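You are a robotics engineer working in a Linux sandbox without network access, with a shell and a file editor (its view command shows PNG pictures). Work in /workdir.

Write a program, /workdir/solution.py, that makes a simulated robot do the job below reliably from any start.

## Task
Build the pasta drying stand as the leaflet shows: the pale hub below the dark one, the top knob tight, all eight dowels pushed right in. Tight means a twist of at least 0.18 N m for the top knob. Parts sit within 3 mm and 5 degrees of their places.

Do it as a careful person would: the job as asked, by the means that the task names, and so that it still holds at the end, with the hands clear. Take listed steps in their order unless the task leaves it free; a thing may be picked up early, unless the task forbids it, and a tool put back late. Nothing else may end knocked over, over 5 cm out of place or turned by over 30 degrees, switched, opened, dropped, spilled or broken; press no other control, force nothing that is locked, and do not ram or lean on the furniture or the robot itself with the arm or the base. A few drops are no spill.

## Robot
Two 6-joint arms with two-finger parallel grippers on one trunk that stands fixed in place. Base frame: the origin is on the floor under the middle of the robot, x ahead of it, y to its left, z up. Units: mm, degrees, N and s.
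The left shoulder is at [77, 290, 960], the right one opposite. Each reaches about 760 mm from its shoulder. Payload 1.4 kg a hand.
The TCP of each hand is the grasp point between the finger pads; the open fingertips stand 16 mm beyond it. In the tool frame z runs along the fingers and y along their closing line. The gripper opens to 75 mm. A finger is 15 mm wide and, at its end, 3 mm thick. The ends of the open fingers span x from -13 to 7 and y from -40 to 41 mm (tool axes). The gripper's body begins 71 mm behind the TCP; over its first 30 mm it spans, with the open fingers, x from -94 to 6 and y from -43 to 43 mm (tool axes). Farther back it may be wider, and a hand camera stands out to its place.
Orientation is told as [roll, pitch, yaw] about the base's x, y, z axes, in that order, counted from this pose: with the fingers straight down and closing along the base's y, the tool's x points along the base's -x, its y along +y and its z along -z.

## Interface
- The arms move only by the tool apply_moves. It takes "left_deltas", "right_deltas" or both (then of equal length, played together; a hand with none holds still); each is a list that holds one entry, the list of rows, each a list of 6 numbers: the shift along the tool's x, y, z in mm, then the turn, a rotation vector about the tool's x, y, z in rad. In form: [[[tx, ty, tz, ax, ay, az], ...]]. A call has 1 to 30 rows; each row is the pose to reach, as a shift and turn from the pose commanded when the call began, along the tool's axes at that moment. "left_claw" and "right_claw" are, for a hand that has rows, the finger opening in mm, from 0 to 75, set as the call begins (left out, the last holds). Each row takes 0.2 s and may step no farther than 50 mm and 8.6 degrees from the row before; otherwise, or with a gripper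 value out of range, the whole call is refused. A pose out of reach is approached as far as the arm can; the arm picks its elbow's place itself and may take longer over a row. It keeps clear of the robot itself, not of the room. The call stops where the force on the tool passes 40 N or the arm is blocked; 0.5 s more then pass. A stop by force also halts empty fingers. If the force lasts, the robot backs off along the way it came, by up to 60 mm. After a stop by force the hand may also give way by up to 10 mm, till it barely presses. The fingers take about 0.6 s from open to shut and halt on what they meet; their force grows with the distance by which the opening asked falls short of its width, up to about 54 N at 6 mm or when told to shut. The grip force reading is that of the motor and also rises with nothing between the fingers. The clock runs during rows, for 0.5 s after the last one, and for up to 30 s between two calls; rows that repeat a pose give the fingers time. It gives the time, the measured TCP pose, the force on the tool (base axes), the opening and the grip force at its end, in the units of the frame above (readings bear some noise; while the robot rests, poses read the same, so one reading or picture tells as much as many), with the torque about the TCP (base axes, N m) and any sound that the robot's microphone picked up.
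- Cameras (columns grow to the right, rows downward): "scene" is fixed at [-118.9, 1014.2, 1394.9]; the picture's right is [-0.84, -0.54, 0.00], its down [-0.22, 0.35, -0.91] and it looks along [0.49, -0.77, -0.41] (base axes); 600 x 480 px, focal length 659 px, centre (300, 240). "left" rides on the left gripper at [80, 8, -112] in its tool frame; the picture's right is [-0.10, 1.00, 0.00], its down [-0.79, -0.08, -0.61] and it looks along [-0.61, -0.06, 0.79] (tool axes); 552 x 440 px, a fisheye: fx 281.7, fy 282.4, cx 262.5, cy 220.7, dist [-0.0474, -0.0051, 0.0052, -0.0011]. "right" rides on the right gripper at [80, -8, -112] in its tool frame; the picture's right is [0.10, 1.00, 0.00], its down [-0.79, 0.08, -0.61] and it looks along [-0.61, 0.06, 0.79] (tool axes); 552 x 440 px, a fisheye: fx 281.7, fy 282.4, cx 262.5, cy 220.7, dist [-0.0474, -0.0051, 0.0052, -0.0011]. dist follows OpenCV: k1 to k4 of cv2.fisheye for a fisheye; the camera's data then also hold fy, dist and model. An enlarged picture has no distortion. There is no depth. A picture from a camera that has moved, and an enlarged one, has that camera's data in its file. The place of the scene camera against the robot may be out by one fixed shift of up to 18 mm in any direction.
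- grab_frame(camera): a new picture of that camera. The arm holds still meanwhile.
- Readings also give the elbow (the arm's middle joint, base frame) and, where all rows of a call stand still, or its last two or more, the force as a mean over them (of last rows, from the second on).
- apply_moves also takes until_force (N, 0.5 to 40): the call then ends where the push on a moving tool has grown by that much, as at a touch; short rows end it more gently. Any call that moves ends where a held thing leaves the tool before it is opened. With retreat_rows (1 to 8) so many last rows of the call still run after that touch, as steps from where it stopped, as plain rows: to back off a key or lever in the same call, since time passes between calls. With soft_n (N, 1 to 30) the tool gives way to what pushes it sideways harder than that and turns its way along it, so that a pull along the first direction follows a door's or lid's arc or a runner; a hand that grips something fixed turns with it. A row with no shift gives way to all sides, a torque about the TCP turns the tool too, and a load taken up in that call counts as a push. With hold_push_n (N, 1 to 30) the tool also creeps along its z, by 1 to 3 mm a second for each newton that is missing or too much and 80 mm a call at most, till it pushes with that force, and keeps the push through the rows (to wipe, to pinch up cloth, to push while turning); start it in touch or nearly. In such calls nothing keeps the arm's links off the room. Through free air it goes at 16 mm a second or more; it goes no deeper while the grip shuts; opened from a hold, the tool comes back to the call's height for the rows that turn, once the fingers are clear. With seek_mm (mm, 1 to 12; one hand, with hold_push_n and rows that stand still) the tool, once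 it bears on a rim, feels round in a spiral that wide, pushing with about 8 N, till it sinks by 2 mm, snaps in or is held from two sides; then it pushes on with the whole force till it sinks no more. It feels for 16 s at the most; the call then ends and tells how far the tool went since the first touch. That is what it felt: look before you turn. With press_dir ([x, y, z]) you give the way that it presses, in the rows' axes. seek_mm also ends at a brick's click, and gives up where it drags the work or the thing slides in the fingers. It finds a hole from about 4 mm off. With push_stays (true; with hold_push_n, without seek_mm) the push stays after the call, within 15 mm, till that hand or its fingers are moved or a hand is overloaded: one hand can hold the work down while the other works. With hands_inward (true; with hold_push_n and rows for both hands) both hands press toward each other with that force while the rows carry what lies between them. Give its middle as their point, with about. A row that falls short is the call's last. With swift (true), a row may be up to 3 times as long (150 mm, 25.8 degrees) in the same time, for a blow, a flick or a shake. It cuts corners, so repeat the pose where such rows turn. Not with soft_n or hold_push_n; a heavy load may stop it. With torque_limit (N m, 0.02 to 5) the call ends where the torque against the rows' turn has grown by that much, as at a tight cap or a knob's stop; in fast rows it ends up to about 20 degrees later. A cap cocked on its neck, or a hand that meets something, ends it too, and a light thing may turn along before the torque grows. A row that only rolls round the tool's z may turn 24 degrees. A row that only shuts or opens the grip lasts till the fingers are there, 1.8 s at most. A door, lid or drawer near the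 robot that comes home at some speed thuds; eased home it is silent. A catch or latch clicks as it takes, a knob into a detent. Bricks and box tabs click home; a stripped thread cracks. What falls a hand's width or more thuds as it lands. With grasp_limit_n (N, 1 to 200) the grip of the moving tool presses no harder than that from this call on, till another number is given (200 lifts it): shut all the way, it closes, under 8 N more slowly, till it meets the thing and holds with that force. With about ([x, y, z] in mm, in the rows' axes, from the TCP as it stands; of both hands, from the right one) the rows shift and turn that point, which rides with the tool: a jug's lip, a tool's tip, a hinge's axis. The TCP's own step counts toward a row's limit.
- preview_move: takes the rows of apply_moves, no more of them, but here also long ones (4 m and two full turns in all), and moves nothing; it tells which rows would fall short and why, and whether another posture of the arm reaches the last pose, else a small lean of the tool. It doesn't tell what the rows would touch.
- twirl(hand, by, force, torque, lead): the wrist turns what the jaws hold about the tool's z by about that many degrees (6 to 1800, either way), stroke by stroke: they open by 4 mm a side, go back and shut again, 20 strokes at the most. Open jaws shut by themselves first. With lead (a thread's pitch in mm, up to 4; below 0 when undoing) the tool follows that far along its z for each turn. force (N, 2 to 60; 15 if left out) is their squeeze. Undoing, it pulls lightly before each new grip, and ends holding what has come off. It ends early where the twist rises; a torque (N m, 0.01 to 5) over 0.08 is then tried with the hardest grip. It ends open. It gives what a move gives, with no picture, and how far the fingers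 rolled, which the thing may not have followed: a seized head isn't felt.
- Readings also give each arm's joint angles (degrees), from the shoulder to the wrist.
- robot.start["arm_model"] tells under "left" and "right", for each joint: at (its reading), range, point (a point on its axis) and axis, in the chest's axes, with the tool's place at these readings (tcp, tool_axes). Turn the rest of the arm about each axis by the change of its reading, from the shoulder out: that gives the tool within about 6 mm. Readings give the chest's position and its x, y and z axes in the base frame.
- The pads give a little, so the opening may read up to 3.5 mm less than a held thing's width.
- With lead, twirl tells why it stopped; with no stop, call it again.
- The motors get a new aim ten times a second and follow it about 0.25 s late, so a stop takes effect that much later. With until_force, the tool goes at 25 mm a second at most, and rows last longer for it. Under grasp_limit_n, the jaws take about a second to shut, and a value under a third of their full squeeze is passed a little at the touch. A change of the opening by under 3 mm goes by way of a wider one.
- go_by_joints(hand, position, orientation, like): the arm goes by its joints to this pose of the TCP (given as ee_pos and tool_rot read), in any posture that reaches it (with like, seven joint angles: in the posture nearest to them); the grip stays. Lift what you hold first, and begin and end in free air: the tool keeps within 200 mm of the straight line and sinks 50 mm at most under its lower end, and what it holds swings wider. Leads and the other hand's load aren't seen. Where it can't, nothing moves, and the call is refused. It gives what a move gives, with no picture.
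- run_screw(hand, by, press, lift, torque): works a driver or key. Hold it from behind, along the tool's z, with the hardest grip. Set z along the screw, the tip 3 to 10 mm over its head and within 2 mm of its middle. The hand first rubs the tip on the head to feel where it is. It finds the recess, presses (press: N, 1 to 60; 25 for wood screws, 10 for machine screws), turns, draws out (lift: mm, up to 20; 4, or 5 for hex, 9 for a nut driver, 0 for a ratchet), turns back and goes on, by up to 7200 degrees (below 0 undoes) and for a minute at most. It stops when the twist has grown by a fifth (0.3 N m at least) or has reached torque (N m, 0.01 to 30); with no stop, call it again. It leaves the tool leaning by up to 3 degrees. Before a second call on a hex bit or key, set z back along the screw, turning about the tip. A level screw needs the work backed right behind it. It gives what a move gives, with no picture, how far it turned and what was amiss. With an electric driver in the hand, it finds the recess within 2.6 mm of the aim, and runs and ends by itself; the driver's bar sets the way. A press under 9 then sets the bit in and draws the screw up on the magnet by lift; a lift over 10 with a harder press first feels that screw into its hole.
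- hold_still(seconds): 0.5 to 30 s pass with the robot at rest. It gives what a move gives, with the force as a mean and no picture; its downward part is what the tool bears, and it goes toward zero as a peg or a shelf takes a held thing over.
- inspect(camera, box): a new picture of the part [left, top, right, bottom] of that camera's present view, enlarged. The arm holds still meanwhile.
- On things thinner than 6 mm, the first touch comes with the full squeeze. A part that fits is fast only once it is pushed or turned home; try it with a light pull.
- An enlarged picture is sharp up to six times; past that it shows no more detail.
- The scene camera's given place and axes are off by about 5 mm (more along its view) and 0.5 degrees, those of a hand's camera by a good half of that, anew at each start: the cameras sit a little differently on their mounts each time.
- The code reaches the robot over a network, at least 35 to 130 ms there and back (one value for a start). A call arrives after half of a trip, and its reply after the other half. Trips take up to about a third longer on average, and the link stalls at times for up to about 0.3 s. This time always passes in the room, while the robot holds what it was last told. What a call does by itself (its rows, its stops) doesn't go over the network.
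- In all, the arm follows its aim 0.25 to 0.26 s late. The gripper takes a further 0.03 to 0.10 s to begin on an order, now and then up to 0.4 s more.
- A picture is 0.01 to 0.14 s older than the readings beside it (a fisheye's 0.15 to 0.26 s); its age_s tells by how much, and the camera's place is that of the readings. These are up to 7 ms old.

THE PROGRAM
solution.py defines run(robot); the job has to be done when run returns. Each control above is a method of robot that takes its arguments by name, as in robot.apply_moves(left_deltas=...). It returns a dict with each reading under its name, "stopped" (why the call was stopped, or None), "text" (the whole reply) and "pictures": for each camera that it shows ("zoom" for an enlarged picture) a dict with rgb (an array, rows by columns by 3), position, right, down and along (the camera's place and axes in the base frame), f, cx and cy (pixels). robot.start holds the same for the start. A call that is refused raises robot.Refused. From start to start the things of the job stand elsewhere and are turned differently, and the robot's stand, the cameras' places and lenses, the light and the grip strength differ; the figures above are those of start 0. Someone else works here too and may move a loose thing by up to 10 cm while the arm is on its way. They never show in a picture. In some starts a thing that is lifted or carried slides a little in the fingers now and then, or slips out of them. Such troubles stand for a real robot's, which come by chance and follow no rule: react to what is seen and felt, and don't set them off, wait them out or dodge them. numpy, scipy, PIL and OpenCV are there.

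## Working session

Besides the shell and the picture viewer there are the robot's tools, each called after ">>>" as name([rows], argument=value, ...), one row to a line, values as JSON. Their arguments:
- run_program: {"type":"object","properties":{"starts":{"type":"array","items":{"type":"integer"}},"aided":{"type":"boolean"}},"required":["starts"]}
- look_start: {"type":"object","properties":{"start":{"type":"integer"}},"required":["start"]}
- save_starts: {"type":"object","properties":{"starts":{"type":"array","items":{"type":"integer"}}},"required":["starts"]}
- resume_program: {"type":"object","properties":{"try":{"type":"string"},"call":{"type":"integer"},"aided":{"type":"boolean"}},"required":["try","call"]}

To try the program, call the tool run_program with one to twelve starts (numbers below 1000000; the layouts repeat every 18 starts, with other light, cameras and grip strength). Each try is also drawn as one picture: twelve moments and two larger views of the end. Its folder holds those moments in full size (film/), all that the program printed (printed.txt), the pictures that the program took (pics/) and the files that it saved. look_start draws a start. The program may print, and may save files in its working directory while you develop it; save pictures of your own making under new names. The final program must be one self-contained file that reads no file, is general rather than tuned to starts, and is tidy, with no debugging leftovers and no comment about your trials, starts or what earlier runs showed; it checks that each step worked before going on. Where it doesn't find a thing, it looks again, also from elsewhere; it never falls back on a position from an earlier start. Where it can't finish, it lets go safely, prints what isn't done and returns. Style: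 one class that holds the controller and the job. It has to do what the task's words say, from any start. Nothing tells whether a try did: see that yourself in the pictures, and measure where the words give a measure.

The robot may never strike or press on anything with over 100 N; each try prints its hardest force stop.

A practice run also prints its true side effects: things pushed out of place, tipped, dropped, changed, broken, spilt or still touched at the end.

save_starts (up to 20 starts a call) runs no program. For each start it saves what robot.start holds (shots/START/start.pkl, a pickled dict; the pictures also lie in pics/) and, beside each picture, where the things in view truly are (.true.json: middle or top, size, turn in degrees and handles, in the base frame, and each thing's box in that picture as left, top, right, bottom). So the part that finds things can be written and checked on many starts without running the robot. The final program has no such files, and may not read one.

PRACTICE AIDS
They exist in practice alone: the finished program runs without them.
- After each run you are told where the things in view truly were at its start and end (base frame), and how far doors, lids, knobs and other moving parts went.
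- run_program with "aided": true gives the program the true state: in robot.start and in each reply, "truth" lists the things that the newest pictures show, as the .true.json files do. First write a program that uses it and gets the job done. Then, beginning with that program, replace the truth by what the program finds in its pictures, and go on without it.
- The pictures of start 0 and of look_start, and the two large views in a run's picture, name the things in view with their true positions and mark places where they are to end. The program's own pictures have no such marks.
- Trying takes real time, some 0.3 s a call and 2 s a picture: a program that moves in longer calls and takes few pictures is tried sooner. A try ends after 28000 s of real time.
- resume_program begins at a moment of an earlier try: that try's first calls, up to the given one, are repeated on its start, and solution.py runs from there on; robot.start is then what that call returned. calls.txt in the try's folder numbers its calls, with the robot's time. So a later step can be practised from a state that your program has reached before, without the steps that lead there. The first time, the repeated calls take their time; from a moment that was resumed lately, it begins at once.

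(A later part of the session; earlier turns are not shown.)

```bash
cd /workdir && cat src/g_fit.py
```

```text
from f_plan import *


class Mating:
    """A held part on its way into its seat on a host.

    Places are told in the frame of the mouth, where the part enters: z leads out of it."""

    def __init__(self, arm, thing, host, seat, mouth, depth):
        self.arm, self.thing, self.host, self.seat, self.mouth, self.depth = arm, thing, host, seat, mouth, depth
        self.tip = inv(seat) @ shift(*(-depth * mouth[:3, 2])) @ mouth
        self.brace = None

    @property
    def frame(self):
        return self.host.world @ self.mouth

    @property
    def tip_in_hand(self):
        return self.thing.local @ self.tip

    def tools(self, states):
        """Tool poses that put the part's tip at states: shifts in mm and turns in degrees."""
        return self.frame @ untwist(states * spread(1, 1)) @ inv(self.tip_in_hand)

    def state(self):
        return twist(inv(self.frame) @ self.thing.world @ self.tip) / spread(1, 1)

    def surroundings(self, radius, heights):
        radius *= 1.5 if self.thing.name == "cross" else 1.0
        return carry(self.frame, np.vstack([np.c_[polygon(radius, 4), np.full(4, z)] for z in heights]))


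def placed(side=(0, 0), height=0.0, lean=(0, 0), turn=0.0):
    """The state of a part that leans by some degrees toward x and y."""
    return np.array([*side, height, -lean[1], lean[0], turn], float)


# The drag by which a part finds its seat: how far short of it the part starts, the way it is dragged, how it leans and
# how far the host may go along. The side that hangs low dips into the opening and stops the drag at the right place.
DRAGS = {
    "cross": ((6, 0), (1, 0), (3, 0), 2),
    "post": ((3.5, 3.5), (1, 1), (5.5, 5.5), 0),
    "rod": ((1.6, 1.6), (0.7, 0.7), (8, 8), 0),
    **dict.fromkeys(("pale", "spacer", "dark", "disc"), ((2.8, 2.8), (1, 1), (-5.5, -5.5), 20)),
}
REST, PUSH = 0 * UP, -2.5 * UP


class Fitter(Planner):

    # ------------------------------------------------------------ taking and leaving things

    def survey(self, names, near=None, least=0):
        """Looks from one place after another until the named parts are known."""
        places = [(arm, arm.outlook(*outlook)) for outlook in OUTLOOKS for arm in self.arms if not arm.gripping]
        if near is not None:
            places.sort(key=lambda place: np.hypot(*(forward(place[0].name, place[1])[:2, 3] + [40, 0] - near[:2])))
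        for count, (arm, q) in enumerate(places):
            if count >= least and not any(map(self.lacking, names)):
                break
            if self.clearance(arm, q, 75, ignore=self.things) < 25 and not self.other(arm).gripping:
                self.park(self.other(arm))
            if self.clearance(arm, q, 75) > 20 and self.try_travel(arm, q, 75):
                view = self.look_around(arm, names)
                if count < least:
                    self.chart(view)

    def find(self, name):
        if self.lacking(name):
            self.survey([name, "block"] if name == "rod" else [name], self.last_seen.get(name))
        if not self.named(name):
            raise Blocked(f"the {name} is not to be found")
        return self.one(name)

    @staticmethod
    def fills(arm, thing):
        """Whether the fingers stand as they would with a thing between them."""
        return -4.5 < arm.width - WIDTHS[thing.name] < 10

    def examine(self, arm, thing):
        """Looks closely at a thing that lies under a hand, and finds out anew how it is turned if its holes are off."""
        if thing not in self.observe([arm], self.extent(thing), [thing], arm.fingers):
            self.belief.loosen(thing, spread(2, 3))
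            if thing not in self.observe([arm], self.extent(thing), [thing], arm.fingers):
                self.forget(thing.chain()[-1])
                raise Blocked(f"the {thing.name} is not where it was")
        sighting = next(s for s in self.sightings if s.body is thing)
        if (sighting.kind == 2).sum() > 12 and sighting.share(2) < 0.55 and thing.parent is None:
            saved, results = self.belief.save(), []
            for turn in LYING[thing.name].variants:
                self.belief.reset(thing, None, thing.local @ turn, spread(1, (0.5, 0.5, 8)))
                for seen in self.belief.fit([(sighting.view, thing)], self.blockers(), (3, 2, 1.3, 1)):
                    results.append((seen.share() + seen.share(2), self.belief.save()))
                self.belief.load(saved)
            self.belief.load(max(results, key=lambda result: result[0], default=(0, saved))[1])
            self.note("turn checked", [round(r[0], 2) for r in results])

    def pick(self, arm, thing, grip):
        if not self.other(arm).gripping:
            self.park(self.other(arm))
        planned = thing.world
        self.travel(arm, arm.joints_for(shift(z=HOVER) @ planned @ grip), self.opening(thing))
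        self.loosen_on_table(thing.chain()[-1], 2, 2)
        self.look_around(arm)
        if thing in self.things:
            self.examine(arm, thing)
        if thing not in self.things or np.greater(apart(planned @ grip, thing.world @ grip), (20, 12)).any():
            raise Blocked(f"the {thing.name} lies otherwise than it did")
        self.slide(arm, shift(z=8) @ thing.world @ grip)
        self.settle(arm, shift(z=8) @ thing.world @ grip, within=2.5, rounds=1)
        self.examine(arm, thing)
        self.settle(arm, thing.world @ grip, within=1.3)
        self.note("pick error", thing.name, twist(inv(thing.world @ grip) @ arm.world) / spread(1, 1))
        self.grip(arm, 0)
        if not self.fills(arm, thing):
            self.loosen_on_table(thing.chain()[-1], 8, 8)
            raise Blocked(f"the {thing.name} is not between the fingers")
        for rails in [fixture for fixture in self.fixtures if fixture.parent is thing]:
            rails.local, rails.parent = rails.world, None
        self.belief.hang(thing, arm)
        arm.held = thing
        if thing.name in (*BARS, "post"):  # the pads turn it square to themselves
            width = thing.local[:3, 1] * np.sign(thing.local[1, 1])
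            thing.local = untwist(np.r_[0, 0, 0, np.cross(width, [0, 1, 0])]) @ thing.local
            thing.local[1, 3] = 0.0
        self.slide(arm, shift(z=HOVER) @ arm.world)
        self.check_hold(arm)
        self.note("held error", twist(inv(grip) @ inv(thing.local)) / spread(1, 1))

    def check_hold(self, arm):
        """Finds out how a thing sits in the hand."""
        thing = arm.held
        for doubt in (spread(1.5, 2), spread(5, 9)):
            if not self.fills(arm, thing):
                raise Blocked(f"the {thing.name} has slipped out")
            self.belief.loosen(thing, doubt, inv(thing.local))
            if thing in self.observe([arm], self.extent(thing), [thing], arm.fingers):
                return

    def let_go(self, arm):
        width = min(arm.width + 18, 75) if arm.gripping else arm.width
        self.relax(arm)
        arm.held = None
        self.play(arm, [self.aims(arm, arm.joints)] * 2, max(width, 26))

    def move(self, thing, places, liking=0.0):
        """Carries a thing to the best of some places on the table."""
        _, arm, grip, index = self.settings_down(thing, places, liking)[0]
        if arm is None:
            raise Blocked(f"the {thing.name} cannot be moved")
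        if arm.held is not thing:
            self.pick(arm, thing, grip)
            better = self.settings_down(thing, places, liking)[0]
            index = better.index if better.arm else index
        place = places[index]
        self.travel(arm, arm.joints_for(shift(z=HOVER) @ place @ inv(thing.local)))
        self.check_hold(arm)
        self.look_around(arm)
        if self.room(thing.shape, place, [other for other in self.things if other is not thing]).min() < 4:
            raise Blocked(f"the place for the {thing.name} is taken")
        tools = shift(z=np.array([6, 3, 0, -2, -2, -2, -2])) @ place @ inv(thing.local)
        self.slide(arm, tools[0])
        self.settle(arm, tools[0], within=2.5, rounds=1)
        self.press(arm, tools, np.linspace(REST, PUSH, len(tools)), carry(thing.local, thing.shape.balls[:, :3].mean(0)), 0.9)
        self.let_go(arm)
        self.belief.reset(thing, None, place, np.zeros(6))
        self.loosen_on_table(thing, 4, 3, abs(place[2, 2]) < 0.5 and thing.name != "post")
        self.withdraw(arm)
        self.examine(arm, thing)

    def put_aside(self, thing, use=None):
        self.note("put aside", thing.name)
        self.move(thing, *(self.handy_places(thing, use) if use else self.spare_places(thing)))

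    def make_room(self, name, place, *but):
        """Puts aside the loose parts that lie where a part is to go."""
        for _ in range(3):
            loose = self.loose_things("foot", *but)
            gaps = self.room(SHAPES[name], place, loose)
            if gaps.min() < 10:
                self.put_aside(loose[gaps.argmin()])

    # ------------------------------------------------------------ fitting one part into another

    def loosen_stand(self, doubt):
        foot, post = self.one("foot"), self.one("post")
        self.belief.loosen(foot, spread((3 * doubt, 3 * doubt, 0.1), (0.1, 0.1, 1.5 * doubt)))
        if post and post.parent is foot:
            self.belief.loosen(post, spread(0.1, (0.9, 0.9, 0.5)))

    def see(self, m, touched=True):
        """Looks at a mating, with ever wider doubts until it is made out, and gives its state."""
        for doubt in (1.0 * touched, 3, 8):
            if m.arm.held and not self.fills(m.arm, m.thing):
                raise Blocked(f"the {m.thing.name} has slipped out")
            if doubt:
                self.belief.loosen(m.thing, doubt * spread(0.7, 1.2), inv(m.thing.local) if m.arm.held else m.tip)
                self.loosen_stand(doubt)
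            met = self.observe(self.arms, m.surroundings(35, (-25, 50)), [m.thing, m.host], self.riders(self.one("foot")))
            self.note("SEEN", m.state(), self.belief.doubt(m.thing, m.host, m.tip).round(1), "foot", self.one("foot").world[:2, 3].round(1))
            both = m.thing in met and any(m.host in body.chain() for body in met - {m.thing})
            if both and self.belief.doubt(m.thing, m.host, m.tip)[:3].max() < 2:
                return m.state()
        self.look_around(self.other(m.arm))
        raise Blocked(f"the {m.thing.name} cannot be made out")

    def present(self, m):
        """Brings a held part before its seat, and the other hand's camera to where it sees both."""
        helper = self.other(m.arm)
        if not helper.gripping:
            self.park(helper)
        self.travel(m.arm, m.arm.joints_for(m.tools(placed(height=32))))
        if not helper.gripping:
            points, end = m.surroundings(22, (2, 12)), LET_GO_HEIGHT.get(m.thing.name, 0) - m.depth
            sweep = [placed(height=end, turn=turn) for turn in np.linspace(0, -FIRST_TURN, 1 + 3 * (m.thing.name == "knob"))]
            lookouts = self.lookouts(helper, points, m.arm.camera.world[:3, 3] - points.mean(0), m.arm.joints_for(m.tools(np.array(sweep))))
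            if not any(self.try_travel(helper, q, 75) for q in lookouts[self.tries:][:30:6]):
                raise Blocked(f"the seat of the {m.thing.name} cannot be seen")
        self.see(m)

    def push(self, m, start, *stages, shake=0.9):
        """Leads a mating from a start (state, force) through stages (rows, state, force)."""
        keys = np.array([np.r_[state, force] for *_, state, force in (start, *stages)])
        times = np.cumsum([0] + [rows for rows, *_ in stages])
        rows = np.transpose([np.interp(np.arange(1, times[-1] + 1), times, key) for key in keys.T])
        forces, counter = rows[:, 6:] @ m.frame[:3, :3].T, None
        if m.brace is not None:
            share = (m.frame[2, 3] - TABLE) / (self.one("knob").world[2, 3] + 23 - TABLE)
            counter = self.aims(self.other(m.arm), np.tile(m.brace, (len(rows), 1)), -share * forces - 4 * UP)
        self.press(m.arm, m.tools(rows[:, :6]), forces, m.tip_in_hand[:3, 3], shake, counter)
        self.note("felt", m.state())
        return m.state()

    def drag(self, m, level, side, way, lean, play):
        """Sets the leaning part down beside its seat and drags it until it is caught, then rights it."""
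        aim = placed(side, level - 1.5, lean)
        state = self.push(m, (placed(side, m.state()[2], lean), REST), (4, aim, REST), (3, aim, PUSH), (3, aim, PUSH))
        sunk = min(state[2], level) - 2.5
        while state[2] > sunk and state[:2] @ way < (2 + play) * way @ way and (aim - state)[:2] @ unit(way) < 9:
            state = self.push(m, (aim, PUSH), (4, (aim := aim + placed(3 * way)), PUSH), (1, aim, PUSH))
        along = np.r_[0.8 * unit(way) * (state[2] > sunk), 0]
        upright, firm = placed(state[:2] * (not play or state[2] > sunk), state[2] - 2), along + 1.8 * PUSH
        state = self.push(m, (placed(state[:2], state[2], lean), PUSH + along), (8, upright, firm), (1, upright, firm))
        if state[2] > sunk - 2:
            twisted = [(rows, upright + placed(turn=turn), firm) for rows, turn in ((3, 2.5), (6, -2.5), (3, 0))]
            self.push(m, (upright, firm), *twisted)

    def drag_ways(self, m):
        """The ways to mirror a part's drag that the arm can follow, the easiest first."""
        ways, (short, _, lean, _) = np.array([[1, 1], [-1, 1], [1, -1], [-1, -1]]), DRAGS[m.thing.name]
        q = m.arm.joints_for(m.tools(np.array([placed(-way * short, 0, way * lean) for way in ways])))
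        room = np.minimum(leeway(q), 12)
        q, ways, room = q[room > 2], ways[room > 2], room[room > 2]
        gap = self.clearance(m.arm, q, m.arm.width) if len(q) else 0
        return ways[np.argsort(-room - np.minimum(gap, 10), kind="stable")]

    def enter(self, m, mirror):
        """Lets a part find the mouth of its seat by dragging, and tells whether it has."""
        short, way, lean, play = DRAGS[m.thing.name]
        side, way, lean = -mirror * short, mirror * way, mirror * lean
        if m.host.name == "post":
            self.slide(m.arm, m.tools(placed(height=19)))
            self.settle(m.arm, m.tools(placed(height=18)), m.tip_in_hand, 1.5, 2)
            self.see(m, False)
            self.slide(m.arm, m.tools(placed(height=8)), 5)
        self.slide(m.arm, m.tools(placed(side, 7, lean)), 10)
        self.see(m, False)
        self.settle(m.arm, m.tools(placed(side, 4, lean)), m.tip_in_hand, 1.5, 2)
        self.drag(m, 0, side, way, lean, play)
        state = self.see(m)
        for _ in range(4 * (m.thing.name == "cross")):  # half way down, one of the two notches has yet to take its bar
            if -18 < state[2] < -3:
                axis = np.eye(2)[np.abs(state[:2]).argmax()]
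                off = state[:2] @ axis
                way = -np.sign(off) * axis
                self.drag(m, -15, -way * max(abs(off), 2.5), way, way * [3, -3], abs(off) + 3)
                state = self.see(m)
        return state[2] < (-18 if m.thing.name == "cross" else -3)

    def aim(self, m):
        """Brings a part's tip straight before the mouth."""
        self.slide(m.arm, m.tools(placed(height=8)))
        self.see(m, False)
        for _ in range(3):
            self.settle(m.arm, m.tools(placed(height=4)), m.tip_in_hand, 0.9)
            if np.hypot(*self.see(m, False)[:2]) < 1.1:
                break

    def land(self, m, search):
        """Sets an aimed part's tip against the mouth, feeling round by `search` mm."""
        aim = placed(height=-1.5)
        circle = [(2, aim + placed(side), PUSH) for side in polygon(search, 6)] if search else []
        return self.push(m, (placed(height=m.state()[2]), REST), (3, aim, REST), (3, aim, PUSH), *circle, (3, aim, PUSH), shake=1.1)

    def push_home(self, m):
        """Leads an entered part all the way in, and tells whether it got there."""
        short = LET_GO_HEIGHT.get(m.thing.name, 0)
        end = placed(height=short - m.depth)
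        for shake in (0.9, 1.5):
            if m.host.name == "post":
                yaw = np.degrees(np.arctan2(m.host.local[1, 0], m.host.local[0, 0]))
                self.belief.reset(m.host, m.host.parent, shift(z=15) @ rot("z", yaw), spread(0.2, 0.8))
            height, near = m.state()[2], end + placed(height=3)
            for _ in range(4):
                if height > end[2] + 5:
                    height = self.push(m, (placed(height=height), PUSH), (int((height - end[2]) / 7) + 3, near, PUSH),
                                       (2, near, PUSH), shake=shake)[2]
            if not short:
                firm = (2 if m.brace is not None else 3) * PUSH
                self.push(m, (end, PUSH), (3, end, firm), (3, end, firm), (3, end, REST), shake=shake)
            if self.see(m)[2] < end[2] + (12 if short else 1 if m.brace is not None else 2.5):
                return True
        return False

    def back_out(self, m):
        """Draws a part out of its seat again."""
        state, clear = m.state(), 20 if m.host.name == "post" else 10
        out = placed(state[:2], clear)
        self.push(m, (state, REST), (int(abs(clear - state[2]) / 4) + 3, out, REST), (2, out, REST))

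    def sits(self, m):
        """Whether a part that has been let go sits in its seat. It rides on its host from now on."""
        self.belief.reset(m.thing, m.host, m.seat, spread(1, 1))
        state = self.see(m)
        if max(np.hypot(*state[:2]), abs(state[2] + m.depth)) > 2.6 or np.hypot(*state[3:5]) > 4.5:
            return False
        self.belief.tell(m.thing, m.host, m.seat, spread(0.4, 1.5))
        return True

    def leave(self, m):
        """Lets go of a part that is home, and pushes it in anew if it does not stay there."""
        grip = inv(m.thing.local)
        for _ in range(3):
            self.let_go(m.arm)
            self.belief.reset(m.thing, m.host, m.seat, spread(1, 1))
            self.withdraw(m.arm)
            if self.sits(m):
                return
            self.slide(m.arm, m.thing.world @ grip)
            self.settle(m.arm, m.thing.world @ grip, within=1.5)
            self.grip(m.arm, 0)
            self.belief.hang(m.thing, m.arm)
            m.arm.held = m.thing
            if not self.push_home(m):
                break
        raise Blocked(f"the {m.thing.name} does not stay in its seat")
```

```bash
cd /workdir && cat src/h_job.py; cat dev/lab.py
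```

```text
from g_fit import *

RUNNING_TWIST, FINAL_TWIST = 0.25, 0.45
ATTEMPTS = 4


class Job(Fitter):

    # ------------------------------------------------------------ the knob

    def reach_knob(self, arm, heading, tilt):
        """Puts the open fingers round the knob on the stand."""
        tool = self.round_knob(arm, heading, tilt)
        if apart(arm.world, tool)[0] > 20:
            self.travel(arm, arm.joints_for(tool @ shift(z=-45)), 56)
            self.see_stand(arm)
            self.slide(arm, self.round_knob(arm, heading, tilt))
        else:
            headings = np.linspace(self.knob_heading(arm), heading, 20)
            self.follow(arm, np.vstack([arm.world[None], self.round_knob(arm, headings[1:], tilt)]), 40, claw=52)

    def knob_heading(self, arm):
        now, ahead = arm.world[:2, 2], self.round_knob(arm, 0, 45)[:2, 2]
        return np.degrees(np.arctan2(ahead[0] * now[1] - ahead[1] * now[0], ahead @ now))

    def pinch_knob(self, arm, force):
        self.grip(arm, 0, force)
        if not self.fills(arm, self.one("knob")):
            raise Blocked("the knob is not between the fingers")

    def stroke(self, arm, tilt, first, last, limit, pace=40):
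        """Takes a new hold of the knob and turns it clockwise. Gives the degrees turned, and whether the twist ended it."""
        self.reach_knob(arm, first, tilt)
        self.pinch_knob(arm, 100 * limit + 5)
        start, stopped = self.knob_heading(arm), False
        try:
            self.follow(arm, self.round_knob(arm, np.linspace(first, last, 20), tilt), pace, torque_limit=limit)
        except Blocked as reason:
            if not (stopped := "torque" in str(reason)):
                raise
        self.note("stroke", round(start - self.knob_heading(arm)), stopped, self.reply[arm.name + "_wrist_torque"])
        return start - self.knob_heading(arm), stopped

    def see_stand(self, arm, doubt=1.0):
        """Looks at the stand's top with one camera."""
        knob, stand = self.one("knob"), self.riders(self.one("foot"))
        for doubt in (doubt, 4, 10):
            self.loosen_stand(doubt)
            met = self.observe([arm], self.extent(knob, self.one("dark")), [knob], stand)
            self.note("stand", twist(self.one("foot").world)[[0, 1, 5]] / spread(1, 1)[[0, 1, 5]], "knob", knob.local[:3, 3])
            if len(met) > 1:
                return met
        raise Blocked("the stand cannot be made out")

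    def knob_gap(self, arm):
        """How far the knob stands above the disc."""
        knob = self.one("knob")
        for _ in range(2):
            self.belief.loosen(knob, spread((0.1, 0.1, 1), 0.2))
            if knob in self.see_stand(arm):
                break
        return (inv(self.one("disc").world) @ knob.world)[2, 3] - 5

    def hold_foot(self, arm):
        """Grips a bar of the foot, so that the stand does not turn with the knob."""
        cost, bar, grip = self.foot_hold(arm, 6 / (1 + self.tries))
        if np.isinf(cost):
            raise Blocked("the foot cannot be held")
        self.travel(arm, arm.joints_for(bar.world @ grip @ shift(z=-45)), 68)
        planned = bar.world
        self.loosen_stand(2)
        self.look_around(arm)
        if np.greater(apart(planned, bar.world), (20, 10)).any():
            raise Blocked("the stand has moved")
        self.slide(arm, bar.world @ grip)
        self.settle(arm, bar.world @ grip, within=2, rounds=2)
        self.grip(arm, 0)
        if not self.fills(arm, bar):
            raise Blocked("the foot is not between the fingers")

    def leave_knob(self, m):
        """Lets go of the knob if it is on its stud, and tells whether it is."""
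        if self.see(m)[2] > -4.5:
            return False
        self.let_go(m.arm)
        self.belief.hang(m.thing, m.host)
        return True

    def start_thread(self, m):
        """Sets the knob on the stud and turns it until the thread has taken."""
        for search in (0, 1.5, 2.5):
            self.aim(m)
            self.land(m, search)
            turning = [placed(height=m.state()[2], turn=turn) for turn in np.linspace(0, -FIRST_TURN, 10)]
            self.follow(m.arm, m.tools(np.array(turning)), 30, PUSH)
            if self.leave_knob(m):
                return
            self.back_out(m)
            self.see(m)
        raise Blocked("the knob does not go onto the stud")

    def tighten(self):
        """Runs the knob down to the disc and turns it tight, while the other hand holds the foot."""
        knob, arm, holder = self.one("knob"), self.turner, self.feeder
        self.park(holder)
        tilt, first, last = self.knob_stroke(arm)
        self.reach_knob(arm, 0, tilt)
        self.hold_foot(holder)
        tilt, first, last = self.knob_stroke(arm)
        gap, idle = self.knob_gap(arm), 0
        while idle < 3:
            for _ in range(6):
                turned, stopped = self.stroke(arm, tilt, first, last, RUNNING_TWIST + 0.05 * idle)
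                knob.local = knob.local @ shift(z=-turned / 360)
                if stopped:
                    break
            self.reach_knob(arm, first, tilt)
            gap, before = self.knob_gap(arm), gap
            self.note("gap", gap)
            if stopped and gap < 0.7 and self.stroke(arm, tilt, first, first - 40, FINAL_TWIST, 10)[1]:
                self.tight = True
                self.let_go(arm)
                self.let_go(holder)
                self.withdraw(holder)
                return
            idle = idle + 1 if gap > before - 0.2 else 0
        raise Blocked("the knob does not get tight")

    # ------------------------------------------------------------ the dowels

    def loose_dowels(self):
        return self.dowels_in(None)

    def dowels_in(self, hub):
        return [dowel for dowel in self.named("dowel") if dowel.parent is hub]

    def face_hole(self, hub, tool):
        """Turns the stand by its knob until an empty hole of a hub suits a grip on a dowel, and holds it there."""
        arm, holder, foot, angles = self.feeder, self.turner, self.one("foot"), np.arange(0, 360, 15)
        for _ in range(7):
            costs = [self.dowel_seat(arm, hub, tool, -turn)[0] + 0.5 * (turn > 0) + turn / 400 for turn in angles]
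            self.note("face", np.array(costs))
            if not np.isfinite(costs).any():
                break
            if not (turn := angles[np.argmin(costs)]):
                if not holder.gripping:
                    self.reach_knob(holder, HOLD_HEADING * SIDE[holder.name], self.knob_tilt(holder))
                    self.settle(holder, self.knob_hold(holder), within=1.5, rounds=2)
                    self.pinch_knob(holder, 40)
                return
            self.park(arm)
            tilt, first, last = self.knob_stroke(holder)
            last = max(last, 0 - turn)
            turned, _ = self.stroke(holder, tilt, min(first, last + turn), last, FINAL_TWIST, 25)
            foot.local = foot.local @ rot("z", -turned)
            self.reach_knob(holder, HOLD_HEADING * SIDE[holder.name], self.knob_tilt(holder))
            self.see_stand(holder, 3)
        raise Blocked(f"no hole of the {hub.name} hub can be reached")

    def dowel_grip(self, dowel):
        """The cost and the grip by which a dowel is best taken."""
        tools, cost = self.picks(self.feeder, dowel)
        return (cost[0], tools[0]) if len(tools) else (np.inf, None)

    def take_dowel(self):
        """Takes the handiest dowel; first of all one that has fallen near the stand, while it can still be reached."""
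        if self.lacking("dowel") and (self.tries or not self.loose_dowels()):
            self.survey(["dowel"], self.last_seen.get("dowel"))
        choices = [(cost + apart(self.feeder.root, dowel.world)[0] / 40 - 20 * (dowel.world[2, 3] < TABLE + 12), dowel, grip)
                   for dowel in self.loose_dowels() for cost, grip in [self.dowel_grip(dowel)]]
        if not choices:
            raise Blocked("a dowel is not to be found")
        _, dowel, grip = min(choices, key=lambda choice: choice[0])
        if grip is None:
            self.let_go(self.turner)
            self.put_aside(dowel, lambda dowel: self.dowel_grip(dowel)[0])
            raise Blocked("a dowel lay out of reach")
        self.pick(self.feeder, dowel, grip)

    def add_dowel(self, hub):
        arm, holder = self.feeder, self.turner
        if not arm.held:
            self.face_hole(hub, GRIPS["dowel"][0][GRIPS["dowel"][1].argmin()])
            self.take_dowel()
        if not holder.gripping or np.isinf(self.dowel_seat(arm, hub, inv(arm.held.local))[0]):
            self.face_hole(hub, inv(arm.held.local))
        _, mouth, seat = self.dowel_seat(arm, hub, inv(arm.held.local))
        m = self.mating = Mating(arm, arm.held, hub, seat, mouth, HOLE_DEPTH)
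        m.brace = holder.joints
        self.present(m)
        for search in (0, 1.5, 2.5):
            self.aim(m)
            height = self.land(m, search)[2]
            if self.push(m, (placed(height=height), PUSH), (4, deeper := placed(height=height - 5), PUSH), (3, deeper, PUSH))[2] < -6:
                if self.push_home(m):
                    self.note("HOME", m)
                    self.leave(m)
                    return self.relax(holder)
            self.back_out(m)
            self.see(m)
        raise Blocked("the dowel does not go in")

    # ------------------------------------------------------------ the steps of the leaflet

    def first_look(self):
        """Learns how the cameras sit on the hands, and where everything lies."""
        for arm in self.arms:
            self.travel(arm, arm.outlook(*OUTLOOKS[0]), 75)
            self.wide_view(arm)
            view = self.close_view(arm, self.extent(*arm.fingers)[:16])
            self.belief.fit([(view, finger) for finger in arm.fingers], arm.parts, (5, 4, 3, 2, 1.3, 1))
        self.survey(NAMES, least=8)
        self.finish_chart()

    def lay_foot(self):
        """Moves the drilled foot bar to where the stand is to be built."""
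        for name in NAMES:
            self.find(name)
        self.feeder, self.turner = sorted(self.arms, key=lambda arm: apart(arm.root, self.one("dowel").world)[0])
        if self.site is None:
            self.site = self.choose_site()
        if np.greater(apart(self.one("foot").world, self.site), (8, 6)).any():
            self.make_room("foot", self.site)
            if self.settings_down(self.one("foot"), self.site[None])[0].cost > (50 if self.holder_of("foot") else 5):
                self.put_aside(self.one("foot"), lambda foot: self.settings_down(foot, self.site[None])[0].cost)
            self.move(self.one("foot"), self.site[None])
        self.site = self.one("foot").world

    def holder_of(self, name):
        return next((arm for arm in self.arms if arm.held and arm.held.name == name), None)

    def fit(self, name):
        """Puts a part into its seat."""
        host, seats, mouth, depth = SEATS[name]
        if self.find(name).parent is self.find(host):
            return
        thing, self.site = self.one(name), self.one("foot").world
        if name == "cross" and not self.holder_of(name):
            self.make_room(name, self.site @ seats[0], name)
        for limit in (4.5 if thing.parent is None and name == "cross" else 8, 50, 50):
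            self.note("plan", name, self.fitting(thing)[1] and self.fitting(thing)[1].name, self.fitting(thing)[0])
            if self.fitting(thing).cost < limit:
                break
            self.put_aside(thing, lambda thing: self.fitting(thing).cost)
        _, arm, grip, index = self.fitting(thing)
        if arm is None:
            raise Blocked(f"the {name} cannot be taken to its seat")
        if arm.held is not thing:
            self.pick(arm, thing, grip)
            better = self.fitting(thing)
            index = better.index if better.arm else index
        m = self.mating = Mating(arm, thing, self.one(host), seats[index], mouth, depth)
        self.present(m)
        if name == "knob":
            return self.start_thread(m)
        for mirror in (list(self.drag_ways(m)) * 4)[self.tries % 2:][:3]:
            if self.enter(m, mirror) and self.push_home(m):
                return self.leave(m)
            self.back_out(m)
            self.see(m)
        raise Blocked(f"the {name} does not go in")

    def recover(self):
        """After trouble: frees what is still held from its seat, opens the other hands and takes them off the work."""
        m, self.mating = self.mating, None
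        at_seat = m and m.arm.held is m.thing and np.hypot(*m.state()[:2]) < 25 and m.state()[2] < 10
        for arm in sorted(self.arms, key=lambda arm: arm.held is None):
            thing = arm.held
            if thing and self.fills(arm, thing):
                if at_seat and not (thing.name == "knob" and self.leave_knob(m)):
                    self.back_out(m)
                elif self.extent(thing)[:, 2].min() < TABLE + 30:
                    self.slide(arm, shift(z=HOVER) @ arm.world)
            elif thing:
                self.forget(thing)
                self.let_go(arm)
                self.withdraw(arm)
                if at_seat:
                    self.look_for_fallen(m)
            elif arm.gripping or self.clearance(arm, arm.joints, arm.width) < 15:
                self.let_go(arm)
                self.withdraw(arm, 40 + 60 * min(arm.dead_ends, 3))

    def look_for_fallen(self, m):
        """A part that slipped out at its seat may have fallen into it."""
        self.things = self.things + [m.thing]
        self.belief.reset(m.thing, m.host, m.seat @ shift(z=5.5 * (m.thing.name == "knob")), spread(1, 1))
        try:
            state = self.see(m)
            if np.hypot(*state[:2]) < 2.6 and state[2] < (-4.5 if m.thing.name == "knob" else 2.6 - m.depth):
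                return
        except Blocked:
            pass
        self.forget(m.thing)

    def persist(self, step, *arguments):
        """Does a step, and tries it again after trouble."""
        for self.tries in range(ATTEMPTS):
            try:
                if self.tries:
                    self.recover()
                step(*arguments)
                self.mating, self.left.dead_ends, self.right.dead_ends = None, 0, 0
                self.note("DONE", step.__name__, *arguments)
                return
            except (Blocked, self.robot.Refused) as trouble:
                self.setbacks += 1
                print(f"Trouble: {(reason := trouble)}")
                self.note("TROUBLE", trouble)
        raise GiveUp(reason)

    def build(self):
        self.persist(self.first_look)
        self.persist(self.lay_foot)
        for name in SEATS:
            self.persist(self.fit, name)
        self.persist(self.tighten)
        self.add_dowels()

    def add_dowels(self):
        for hub in map(self.one, HOLES):
            while len(self.dowels_in(hub)) < 4:
                self.persist(self.add_dowel, hub)

    def clear_hands(self):
        self.recover()
        for arm in self.arms:
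            self.park(arm)
from harness import *
from h_job import *
class Lab(Logged,Job):
    def note(s,kind,*w):
        if kind=='track':
            views,met,missed=w; s.snap(views); kind='wide' if views and views[0].dist is not None else 'look'
            w=(' '.join('%s:%s%.0f'%(g.view.camera.parent.name[0],g.body.name[:3],100*g.share()) for g in s.sightings if g.body in met),*(['MISSED']+[b.name for b in missed] if missed else []))
        if kind=='HOME': w=()
        if kind=='DONE':
            w=[getattr(x,'name',x) for x in w]; s.done=getattr(s,'done',0)+1; s.checkpoint('%02d'%s.done)
        if kind=='TROUBLE':
            s.checkpoint('trouble%d'%s.robot.n); w=(*w,'<',*[f.name for f in traceback.extract_tb(w[0].__traceback__)[1:]])
        Logged.note(s,kind,*w)
    def nearest(s,arm,q):
        al=s.things+s.fixtures+[s.other(arm)]
        c=[(round(float(s.clearance(arm,q,arm.width,s.load(arm),ignore=[o for o in al if o is not t])),1),t.name) for t in al]
        return min(c)
    def travel(s,arm,goal,claw=None):
        try: return Job.travel(s,arm,goal,claw)
        except Blocked as e:
            if 'free way' in str(e): s.note('WHY',arm.name,arm.joints.round(),s.nearest(arm,arm.joints),goal.round(),np.isfinite(goal).all() and s.nearest(arm,goal))
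            raise
def fresh(robot):
    pickle.dump(robot.start,open('start.pkl','wb')); return Lab(Counting(robot))
```

```bash
cd /workdir && cat dev/harness.py dev/lg.sh dev/orc.sh; ls runs/034_start4 | head -50; dev/lg.sh runs/034_start4 1 125 | cut -c1-170 | head -90
```

```text
import sys,os,re,pickle,time,traceback
os.environ['OMP_NUM_THREADS']=os.environ['OPENBLAS_NUM_THREADS']='1'
sys.path[:0]=['/workdir/src','/workdir/dev']
from util import *
RECORD=True
def replies(path):
    f=open(path,'rb'); L=[]
    while True:
        try: L.append(pickle.load(f))
        except EOFError: return L
class Counting:
    """counts calls, like calls.txt"""
    def __init__(s,robot,n=0): s.__dict__.update(r=robot,n=n,start=robot.start,Refused=robot.Refused,last=None)
    def __getattr__(s,k):
        f=getattr(s.r,k)
        def g(*a,**kw):
            s.n+=1; s.last=f(*a,**kw)
            if RECORD: pickle.dump((s.n,k,kw,s.last),open('replies.pkl','ab'))
            return s.last
        return g
def start_no(): return int(re.search(r'start(\d+)',os.getcwd()).group(1))
class Logged:
    def note(s,kind,*w):
        if kind=='play':
            arm,n,o=w; r=s.reply; o={k:v for k,v in o.items() if 'deltas' not in k}
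            w=(arm.name[0],n,o or '','F',np.round(r[arm.name+'_wrist_force'],0),'w',arm.width,'at',arm.world[:3,3].round(1),(r['stopped'] or '').replace('; the commanded pose is now the measured one','')[8:])
            extra=[l for l in r['text'].replace(r['stopped'] or '@','').split('\n') if not re.match(r'\s*(t:|left_|right_|chest|truth|(left|right) joints allow)',l) and l.strip()]
            if extra: w+=('|',' '.join(extra)[:400])
        if kind=='identify': s.snap([w[-1]],'id'); w=w[:-1]
        with open('log.txt','a') as f: print(s.robot.n,'%.1f'%s.reply['t'],kind,*w,file=f)
    def __getstate__(s): return {k:v for k,v in vars(s).items() if k!='robot'}
    def checkpoint(s,name,**more):
        s.sightings=[]
        pickle.dump((s,s.robot.n,more),open(f'ck_{name}.pkl','wb')); s.note('CHECKPOINT',name)
    def snap(s,views,tag=''):
        if views:
            ims=[draw(v,s.sightings) for v in views]
            cv2.imwrite('z%03d%s.jpg'%(s.robot.n,tag),np.hstack([cv2.resize(i,(i.shape[1]*560//i.shape[0],560)) for i in ims]))
def resume(robot,path):
    J,n,more=pickle.load(open(os.path.join('/workdir/runs',path),'rb')); J.robot=Counting(robot,n)
    for a in J.arms: vars(a).setdefault('dead_ends',0)
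    vars(J).setdefault('moved',False)
    return J,more
class Stop(Exception): pass
class Replay:
    """feeds recorded replies back, whatever is asked; raises Stop after call `last`"""
    Refused=type('Refused',(Exception,),{})
    def __init__(s,run,last=10**9,skip=0):
        global RECORD; RECORD=False
        s.L=[x for x in replies(f'/workdir/runs/{run}/replies.pkl') if skip<x[0]<=last]; s.start=None
        d='/tmp/start'+run.split('start')[1]; os.makedirs(d,exist_ok=True); os.chdir(d); os.system('rm -f *')
        if os.path.exists(f'/workdir/runs/{run}/start.pkl'): s.start=pickle.load(open(f'/workdir/runs/{run}/start.pkl','rb'))
    def __getattr__(s,k):
        def g(**kw):
            if not s.L: raise Stop
            n,kk,_,r=s.L.pop(0); assert kk==k,(n,kk,k); return r
        return g
class Hybrid:
    """replays recorded calls skip+1..last of a run, then goes on with the robot"""
    def __init__(s,robot,run,skip,last):
        s.__dict__.update(r=robot,start=robot.start,Refused=robot.Refused,L=[x for x in replies(f'/workdir/runs/{run}/replies.pkl') if skip<x[0]<=last])
    def __getattr__(s,k):
        def g(**kw):
            if not s.L: return getattr(s.r,k)(**kw)
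            n,kk,old,r=s.L.pop(0); assert kk==k,(n,kk,k)
            for key in old:
                if 'deltas' in key: assert np.abs(np.array(old[key])[0,-1]-np.array(kw[key])[0,-1]).max()<0.05,(n,'differs')
            return r
        return g
#!/bin/bash
# lg.sh run [from-call [to-call]]   P=1 also play/felt lines, V=1 also wide lines
awk -v a=${2:-0} -v b=${3:-99999} '$1>=a && $1<=b' /workdir/runs/$1/log.txt | grep -v "CHECKPOINT\|RESULT" | if [ -z "$P" ]; then grep -v "^[0-9]* [0-9.]* felt" | awk '!($3=="play") || /\||stop|ended/'; else grep -v "play . 3  F"; fi | if [ -z "$V" ]; then awk '$3!="wide" && $3!="question"'; else cat; fi | sed "s/^\([0-9]*\) [0-9.]* /\1 /; s/  */ /g; s/'press_dir': \[[^]]*\]//; s/'grasp_limit_n': 200, //; s/\[ /[/g; s/ \]/]/g; s/ [lr]:fin[0-9]*//g; s/\(\.[0-9]\)[0-9]*/\1/g; s/\(SEEN \[[^]]*\]\) \[[^]]*\]/\1/" | cut -c1-${W:-170}
#!/bin/bash
cd /workdir; printf '%s\n' "$@" | xargs -P2 -I{} sh -c 'timeout 1500 python3 dev/oracle.py {} > /tmp/o_{}.txt 2>&1'; for r in "$@"; do cat /tmp/o_$r.txt; done
calls.txt
ck_01.pkl
ck_02.pkl
ck_03.pkl
ck_04.pkl
ck_05.pkl
ck_06.pkl
ck_07.pkl
ck_08.pkl
ck_09.pkl
ck_10.pkl
ck_trouble604.pkl
ck_trouble627.pkl
ck_trouble650.pkl
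ck_trouble691.pkl
ck_trouble709.pkl
ck_trouble728.pkl
ck_trouble746.pkl
film
film.png
log.txt
pics
printed.txt
replies.pkl
solution.py
start.pkl
z013.jpg
z014id.jpg
z015id.jpg
z016id.jpg
z017id.jpg
z018id.jpg
z019id.jpg
z020id.jpg
z023.jpg
z024id.jpg
z025id.jpg
z026id.jpg
z027id.jpg
z028id.jpg
z031.jpg
z032id.jpg
z033id.jpg
z034id.jpg
z037.jpg
z040.jpg
z041id.jpg
z042id.jpg
z043id.jpg
z046.jpgawk: fatal: cannot open file `/workdir/runs/runs/034_start4/log.txt' for reading: No such file or directory
```

```bash
cd /workdir && V=1 dev/lg.sh 034_start4 1 75 | cut -c1-150 | head -70; cat dev/oracle.py | head -80
```

```text
13 wide 
14 identify spacer [472. 156.] spacer True [1.4 1.4 1.4]
15 identify post [266. 417.] post False [0.2]
16 identify post [287. 244.] post False [0.3]
17 identify foot [328. 135.] cross False [0.9 0.9 0.9]
18 identify cross [322. 147.] foot True [1.4 1.2 1.1]
19 identify pale [622. 465.] pale False [0.2 0.2 0.2]
20 identify dowel [316. 417.] dowel False [0.3]
23 wide r:spa95 r:foo92
24 identify knob [364. -348.] knob True [0.9]
25 identify disc [493. -309.] disc True [1.4 1.4 1.4]
26 identify dark [367. -237.] dark True [1.4 1.4 1.0]
27 identify post [255. -46.] post True [0.9]
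28 identify pale [268. -204.] pale True [1.4 1.4 1.4]
31 wide l:spa95 l:foo94 l:kno96 l:dis65 l:dar96 l:pos79 l:pal86
32 identify dowel [502. 462.] dowel True [0.9]
33 identify dowel [460. 462.] dowel True [1.]
34 identify dowel [418. 465.] dowel True [1.]
37 wide r:spa100 r:foo94 r:kno83 r:dis80 r:dar97 r:pos88 r:pal89
40 wide l:spa90 l:foo100 l:kno91 l:dis59 l:dar92 l:pos86 l:pal74 l:dow95 l:dow96 l:dow85
41 identify block [481. -222.] block True [1.5]
42 identify cross [610. 360.] cross True [1.4 0.8 0.8]
43 identify dowel [544. 459.] dowel True [1.]
46 wide r:spa100 r:foo90 r:dis70 r:pos75 r:blo99 r:rod80 r:cro96
49 wide l:spa86 l:foo95 l:pos95 l:dow92 l:dow97 l:dow86 l:cro99 l:dow88
52 wide r:spa100 r:dis76 r:dar87 r:pos90 r:blo95 r:rod75
55 wide l:spa87 l:foo100 l:kno94 l:dis75 l:dar99 l:pos75 l:pal77 l:blo96 l:rod87 l:cro82
59 wide r:spa100 r:foo83 r:pos93 r:blo65 r:rod81 r:cro91
62 wide l:spa93 l:pos83 l:dow97 l:cro99 l:dow91 MISSED dowel
63 identify dowel [505. 462.] dowel True [0.9]
63 question dowel [504.1 464.6] bare False found True
66 wide r:dis100 r:pos83 r:blo95 r:rod77 r:cro96
69 wide l:spa86 l:foo93 l:dow97 l:dow97 l:cro99 l:dow85 l:dow73
72 wide r:kno90 r:dis75 r:dar90 r:pos94 r:blo98 r:rod84
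75 wide l:spa100 l:foo91 l:dar99 l:pos83 l:pal92 l:dow94 l:dow94 l:blo87 l:rod89 l:cro99
"""offline flow test: no physics, vision believed. usage: oracle.py RUN (uses RUN/ck_01.pkl)"""
from blind import *
import lab
from lab import *
class Oracle(Lab):
    def checkpoint(s,name,**k): s.sightings=[]; pickle.dump((s,s.robot.n,{}),open(f'ck_{name}.pkl','wb'))
    def snap(s,*a): pass
    def first_look(s): pass
    def wide_view(s,arm): s.steady(); s.robot.hold_still(seconds=0); return View(s.start_pic,arm.camera)
    def close_view(s,arm,points,margin=12):
        s.steady(); seen=carry(inv(arm.camera.world),points); px=arm.lens.project(seen)
        if not (arm.lens.contains(px)&(seen[:,2]>10)).any(): s.note('OUT OF SIGHT',arm.name); return None
        return s.wide_view(arm)
    def track(s,views,bodies):
        s.belief.cov=s.belief.cov*0+np.eye(len(s.belief.cov))*1e-7
        class G:
            kind=np.zeros(1)
            def __init__(g,b): g.body=b
        s.sightings=[G(b) for b in bodies]; return set(bodies),set()
    def discover(s,*a): pass
    def survey(s,*a,**k): pass
    def grip(s,arm,width,force=200):
        Lab.grip(s,arm,width,force)
        if width==0:
            t=min(s.things,key=lambda t:t.shape.distance(carry(inv(t.world),arm.world[:3,3]))+99*(t.name=='block'))
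            s.robot.r.r[arm.name+'_gripper_width']=arm.width=WIDTHS[t.name]; s.read(s.robot.r.reply())
    def aims(s,arm,q,force=np.zeros(3),at=np.zeros(3)):
        held,arm.held=arm.held,None; r=Lab.aims(s,arm,q,force*0,at); arm.held=held; return r
    def push(s,m,start,*stages,shake=.9):
        r=Lab.push(s,m,start,*stages,shake=shake); return r
    def drag(s,m,level,*a):
        Lab.drag(s,m,level,*a); s.slide(m.arm,m.tools(placed(height=level-(15 if m.thing.name=='cross' else 6))))
    def land(s,m,search):
        Lab.land(s,m,search); s.slide(m.arm,m.tools(placed(height=-6))); return m.state()
import e_move; e_move.FRICTION=e_move.FRICTION*1e-3
def make(path):
    k=int(path.split('start')[1].split('/')[0]); d=f'/tmp/oracle/start{k}' if 'tmp' not in path else '/tmp/start%d'%k; os.makedirs(d,exist_ok=True); os.chdir(d); os.system('rm -f *')
    R=Blind(k%18); s,_=resume(R,path); s.__class__=Oracle; s.start_pic=R.start['pictures']['left']
    for a in s.arms: R.T[a.name]=forward(a.name,a.command); R.r[a.name+'_gripper_width']=a.width
    def hook(R,o):
        if 'torque_limit' in o and not s.tight and (inv(s.one('disc').world)@s.one('knob').world)[2,3]<5.2: return 'torque'
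    R.hook=hook
    return s
if __name__=='__main__':
  import builtins; say=print; h_job=sys.modules['h_job']; h_job.print=lambda *a:0
  for path in sys.argv[1:]:
    s=make(path+'/ck_01.pkl'); t=time.process_time()
    try: s.build(); s.clear_hands(); res='ok'
    except GiveUp as e: res='GIVE UP %s'%e
    say('==',path,res,'calls',s.robot.n,'t %.0f'%s.reply['t'],'cpu %.0f'%(time.process_time()-t),flush=True)
    os.system(r"grep 'plan \|aside\|SIGHT' log.txt | cut -d' ' -f3- | sed 's/\(\.[0-9]\)[0-9]*/\1/; s/plan //' | tr '\n' '|' | cut -c1-600; grep 'TROUBLE\|WHY' log.txt | sed 's/  */ /g; s/\([0-9]\)\. /\1 /g' | cut -d' ' -f1,3- | head -${N:-6}")
```

```bash
cd /workdir && ls runs | tr '\n' ' '; echo; for r in runs/031* runs/032*; do echo $r; tail -5 $r/printed.txt | cut -c1-300; done; P=1 dev/lg.sh 031_start3 760 | tail -60 | cut -c1-150
```

```text
002_start2 003_start8 004_start8 005_start3 005_start8 006_start12 006_start3 006_start5 006_start8 007_start8 008_start3 008_start8 009_start3 009_start8 010_start3 010_start8 011_start0 011_start1 011_start10 011_start14 011_start15 011_start17 011_start4 011_start6 012_start3 013_start3 013_start8 014_start3 015_start3 016_start3 017_start3 018_start3 019_start3 020_start3 021_start3 022_start3 023_start3 024_start3 025_start3 026_start3 027_start3 028_start3 029_start3 030_start3 031_start3 032_start0 032_start1 032_start14 032_start5 033_start0 033_start15 033_start7 033_start9 034_start2 034_start4 034_start6 034_start8 
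runs/031_start3
    self.play(arm, aims + shake * beat * FRICTION * [1, 1, -1, -1, 1, 1], partner=partner)
    ~~~~~~~~~^^^^^^^^^^^^^^^^^^^^^^^^^^^^^^^^^^^^^^^^^^^^^^^^^^^^^^^^^^^^^^^^^^^^^^^^^^^^^
  File "/workdir/src/e_move.py", line 128, in play
    raise Blocked(trouble)
e_move.Blocked: out of reach
runs/032_start0
runs/032_start1
runs/032_start14
runs/032_start5
```

```bash
cd /workdir && head -12 runs/034_start4/calls.txt | cut -c1-400; ls runs/034_start4/pics | head -5; cat dev/tr.py; ls start0 start0/pics
```

```text
1 0.8 s go_by_joints
2 3.1 s apply_moves
3 4.2 s hold_still
4 4.4 s grab_frame
5 4.6 s inspect
6 5.5 s go_by_joints
7 8.2 s apply_moves
8 9.3 s hold_still
9 9.5 s grab_frame
10 9.7 s inspect
11 10.6 s apply_moves
12 11.7 s hold_still
000_left.json
000_left.png
000_right.json
000_right.png
000_scene.json
"""tr.py RUN name from to : truth of a thing when it changes"""
from harness import *
run,name=sys.argv[1:3]; a,b=(int(x) for x in (sys.argv[3:5] or (0,9999))); last=None
for n,k,kw,r in replies(f'/workdir/runs/{run}/replies.pkl'):
    if a<=n<=b:
        T=[(t['centre'],t['yaw'],t.get('tilt')) for t in r.get('truth') or [] if name in t['name']]
        if T and T!=last: print(n,k[:5],*T); last=T
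start0:
pics

start0/pics:
000_left.json
000_left.png
000_right.json
000_right.png
000_scene.json
000_scene.png
```

```bash
cd /workdir; ls runs/031_start3 | tr '\n' ' ' | cut -c1-600; echo; tail -45 runs/031_start3/log.txt | cut -c1-170
```

```text
calls.txt ck_dowel.pkl ck_near.pkl film film.png log.txt pics printed.txt replies.pkl solution.py z682.jpg z683.jpg z686.jpg z693.jpg z694.jpg z697.jpg z698.jpg z700.jpg z706.jpg z712.jpg z715.jpg z717.jpg z720.jpg z722.jpg z725.jpg z727.jpg z730.jpg z732.jpg z735.jpg z737.jpg z740.jpg z742.jpg 

703 1014.5 play l 3  F [ 0. -0. -0.] w 8.5 at [347.2 172.2 949.4] 
706 1015.6 look l:dow95 l:spa95 r:dow97 r:foo89 r:cro100 r:pos75 r:pal98 r:dar94 r:spa83 r:dis59  [ 0.4 -0.3 -0. ] [-0.1  0.1  0.3]
706 1015.6 SEEN [ 0.26  0.79  6.16  0.14  0.32 -0.49] [0.4 0.2 0.4 0.2 0.2 2.5] foot [411.1  60.3]
707 1017.4 play l 3  F [-1.  0. -1.] w 8.5 at [348.4 169.9 950. ] 
708 1018.6 play l 3  F [-1. -1. -1.] w 8.5 at [348.2 170.2 949.8] 
709 1019.8 play l 3  F [-0.  1.  0.] w 8.5 at [348.6 170.8 949.9] 
712 1021.0 look l:dow97 r:dow99 r:foo100 r:cro100 r:pos77 r:pal98 r:dar94 r:spa87 r:dis61  [ 0.4 -0.4  0.5] [-0.   0.1  0.2]
712 1021.0 SEEN [-0.22 -0.68  4.02 -0.53  0.5  -0.58] [0.6 0.5 0.5 0.2 0.2 2.5] foot [411.1  60.3]
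712 1021.0 CHECKPOINT near
713 1024.1 play l 10  F [-1.  1. -2.] w 8.5 at [352.4 165.2 949.6] 
713 1024.1 felt [-0.31  0.61 -2.9   0.73  0.4  -0.15]
715 1025.2 wide l:foo93 l:cro89 l:pos93 l:blo92 l:rod80 l:dow85 l:spa73  [-0.3  0.4 -0.6]
717 1025.2 look l:dow98 l:pos100 l:spa100 r:dow98 r:foo95 r:cro100 r:pos79 r:pal97 r:dar89 r:spa89 r:dis58  [ 0.2 -0.3  0.1] [-0.7 -0.7 -0.6]
717 1025.2 SEEN [-0.57 -0.08 -3.92  0.65  0.46 -0.17] [0.3 0.2 0.5 0.2 0.2 2.9] foot [410.6  60.8]
718 1028.5 play l 8  F [-0. -0. -3.] w 8.5 at [356.9 158.6 949.7] 
718 1028.5 felt [ -0.76  -0.46 -11.9    0.66   0.71  -0.19]
718 1028.5 FORCE 2.5
720 1029.6 wide l:foo96 l:cro88 l:pos93 l:blo90 l:rod85 l:dow88  [-0.2  0.  -0.1]
722 1029.6 look l:dow98 l:pos100 r:dow97 r:foo100 r:cro100 r:pos79 r:pal98 r:dar94 r:spa85 r:dis58  [ 0.1 -0.1  0.1] [-0.2 -0.3  0.1]
722 1029.6 SEEN [ -0.68   0.01 -12.2    0.63   0.69  -0.22] [0.4 0.2 0.5 0.2 0.2 3.3] foot [410.7  60.9]
723 1032.8 play l 8  F [-2.  1. -2.] w 8.5 at [359.5 153.7 950. ] 
723 1032.8 felt [ -0.49   0.06 -17.78   0.59   0.45  -0.35]
723 1032.8 FORCE 2.5
725 1033.9 wide l:foo94 l:cro89 l:pos96 l:blo86 l:rod80 l:dow86  [-0.   0.1 -0.2]
727 1033.9 look l:dow97 l:cro100 l:pos100 r:dow97 r:foo100 r:cro100 r:pos77 r:pal98 r:dar96 r:spa87 r:dis58  [ 0.2 -0.2  0.1] [-0.   0.   0.1]
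727 1033.9 SEEN [ -0.56   0.08 -17.65   0.62   0.43  -0.3 ] [0.4 0.2 0.5 0.2 0.2 3.6] foot [411.   60.9]
728 1037.2 play l 8  F [-4.  5. -2.] w 8.5 at [359.4 152.1 950.4] 
728 1037.2 felt [ -0.61  -0.05 -19.02   0.04   0.19  -0.35]
728 1037.2 FORCE 4
730 1038.3 wide l:foo95 l:cro89 l:pos91 l:blo91 l:rod82 l:dow83  [ 0.2  0.1 -0.2]
732 1038.3 look l:dow97 l:cro100 l:pos100 r:dow96 r:foo100 r:cro100 r:pos84 r:pal98 r:dar96 r:spa85 r:dis60  [ 0.3 -0.1  0.1] [ 0.3 -0.4  0.2]
732 1038.3 SEEN [ -0.38   0.   -17.76   0.     0.17  -0.32] [0.4 0.2 0.5 0.2 0.2 3.9] foot [411.2  60.6]
733 1041.6 play l 8  F [-5.  7.  0.] w 8.5 at [360.4 150.9 950.5] 
733 1041.6 felt [ -0.66  -0.07 -19.59   0.11   0.17  -0.33]
733 1041.6 FORCE 6
735 1042.7 wide l:foo94 l:cro90 l:pos96 l:blo86 l:rod80 l:dow86  [ 0.3 -0.  -0.1]
737 1042.7 look l:dow97 l:cro100 l:pos100 r:dow98 r:foo100 r:cro100 r:pos77 r:pal97 r:dar99 r:spa79 MISSED disc [ 0.4 -0.1  0. ] [ 0.1 -0.5  0. ]
737 1042.7 SEEN [ -0.36   0.04 -17.74  -0.14  -0.02  -0.25] [0.4 0.2 0.5 0.1 0.2 4.2] foot [412.   59.4]
738 1046.2 play l 8  F [-7.  8. -1.] w 8.5 at [361.1 150.2 950.6] 
738 1046.2 felt [ -0.91  -0.11 -19.34   0.01   0.08  -0.33]
738 1046.2 FORCE 9
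740 1047.3 wide l:foo94 l:cro92 l:pos96 l:blo83 l:rod81 l:dow85  [ 0.3 -0.1 -0.1]
742 1047.3 look l:dow99 l:cro100 l:pos100 r:dow97 r:foo100 r:cro99 r:pos76 r:pal98 r:dar94 r:spa83 r:dis59  [ 0.3 -0.1  0.1] [ 0.1 -1.1  0. ]
742 1047.3 SEEN [ -0.41   0.06 -17.71  -0.13  -0.07  -0.26] [0.4 0.2 0.5 0.1 0.2 4.5] foot [412.8  58.2]
743 1049.8 play l 8  F [-4.  8. -4.] w 8.5 at [362.2 148.8 950.7]  | left hand out of reach, approached as far as the arm can: row 5 (row 5: the arm would meet the other 
```

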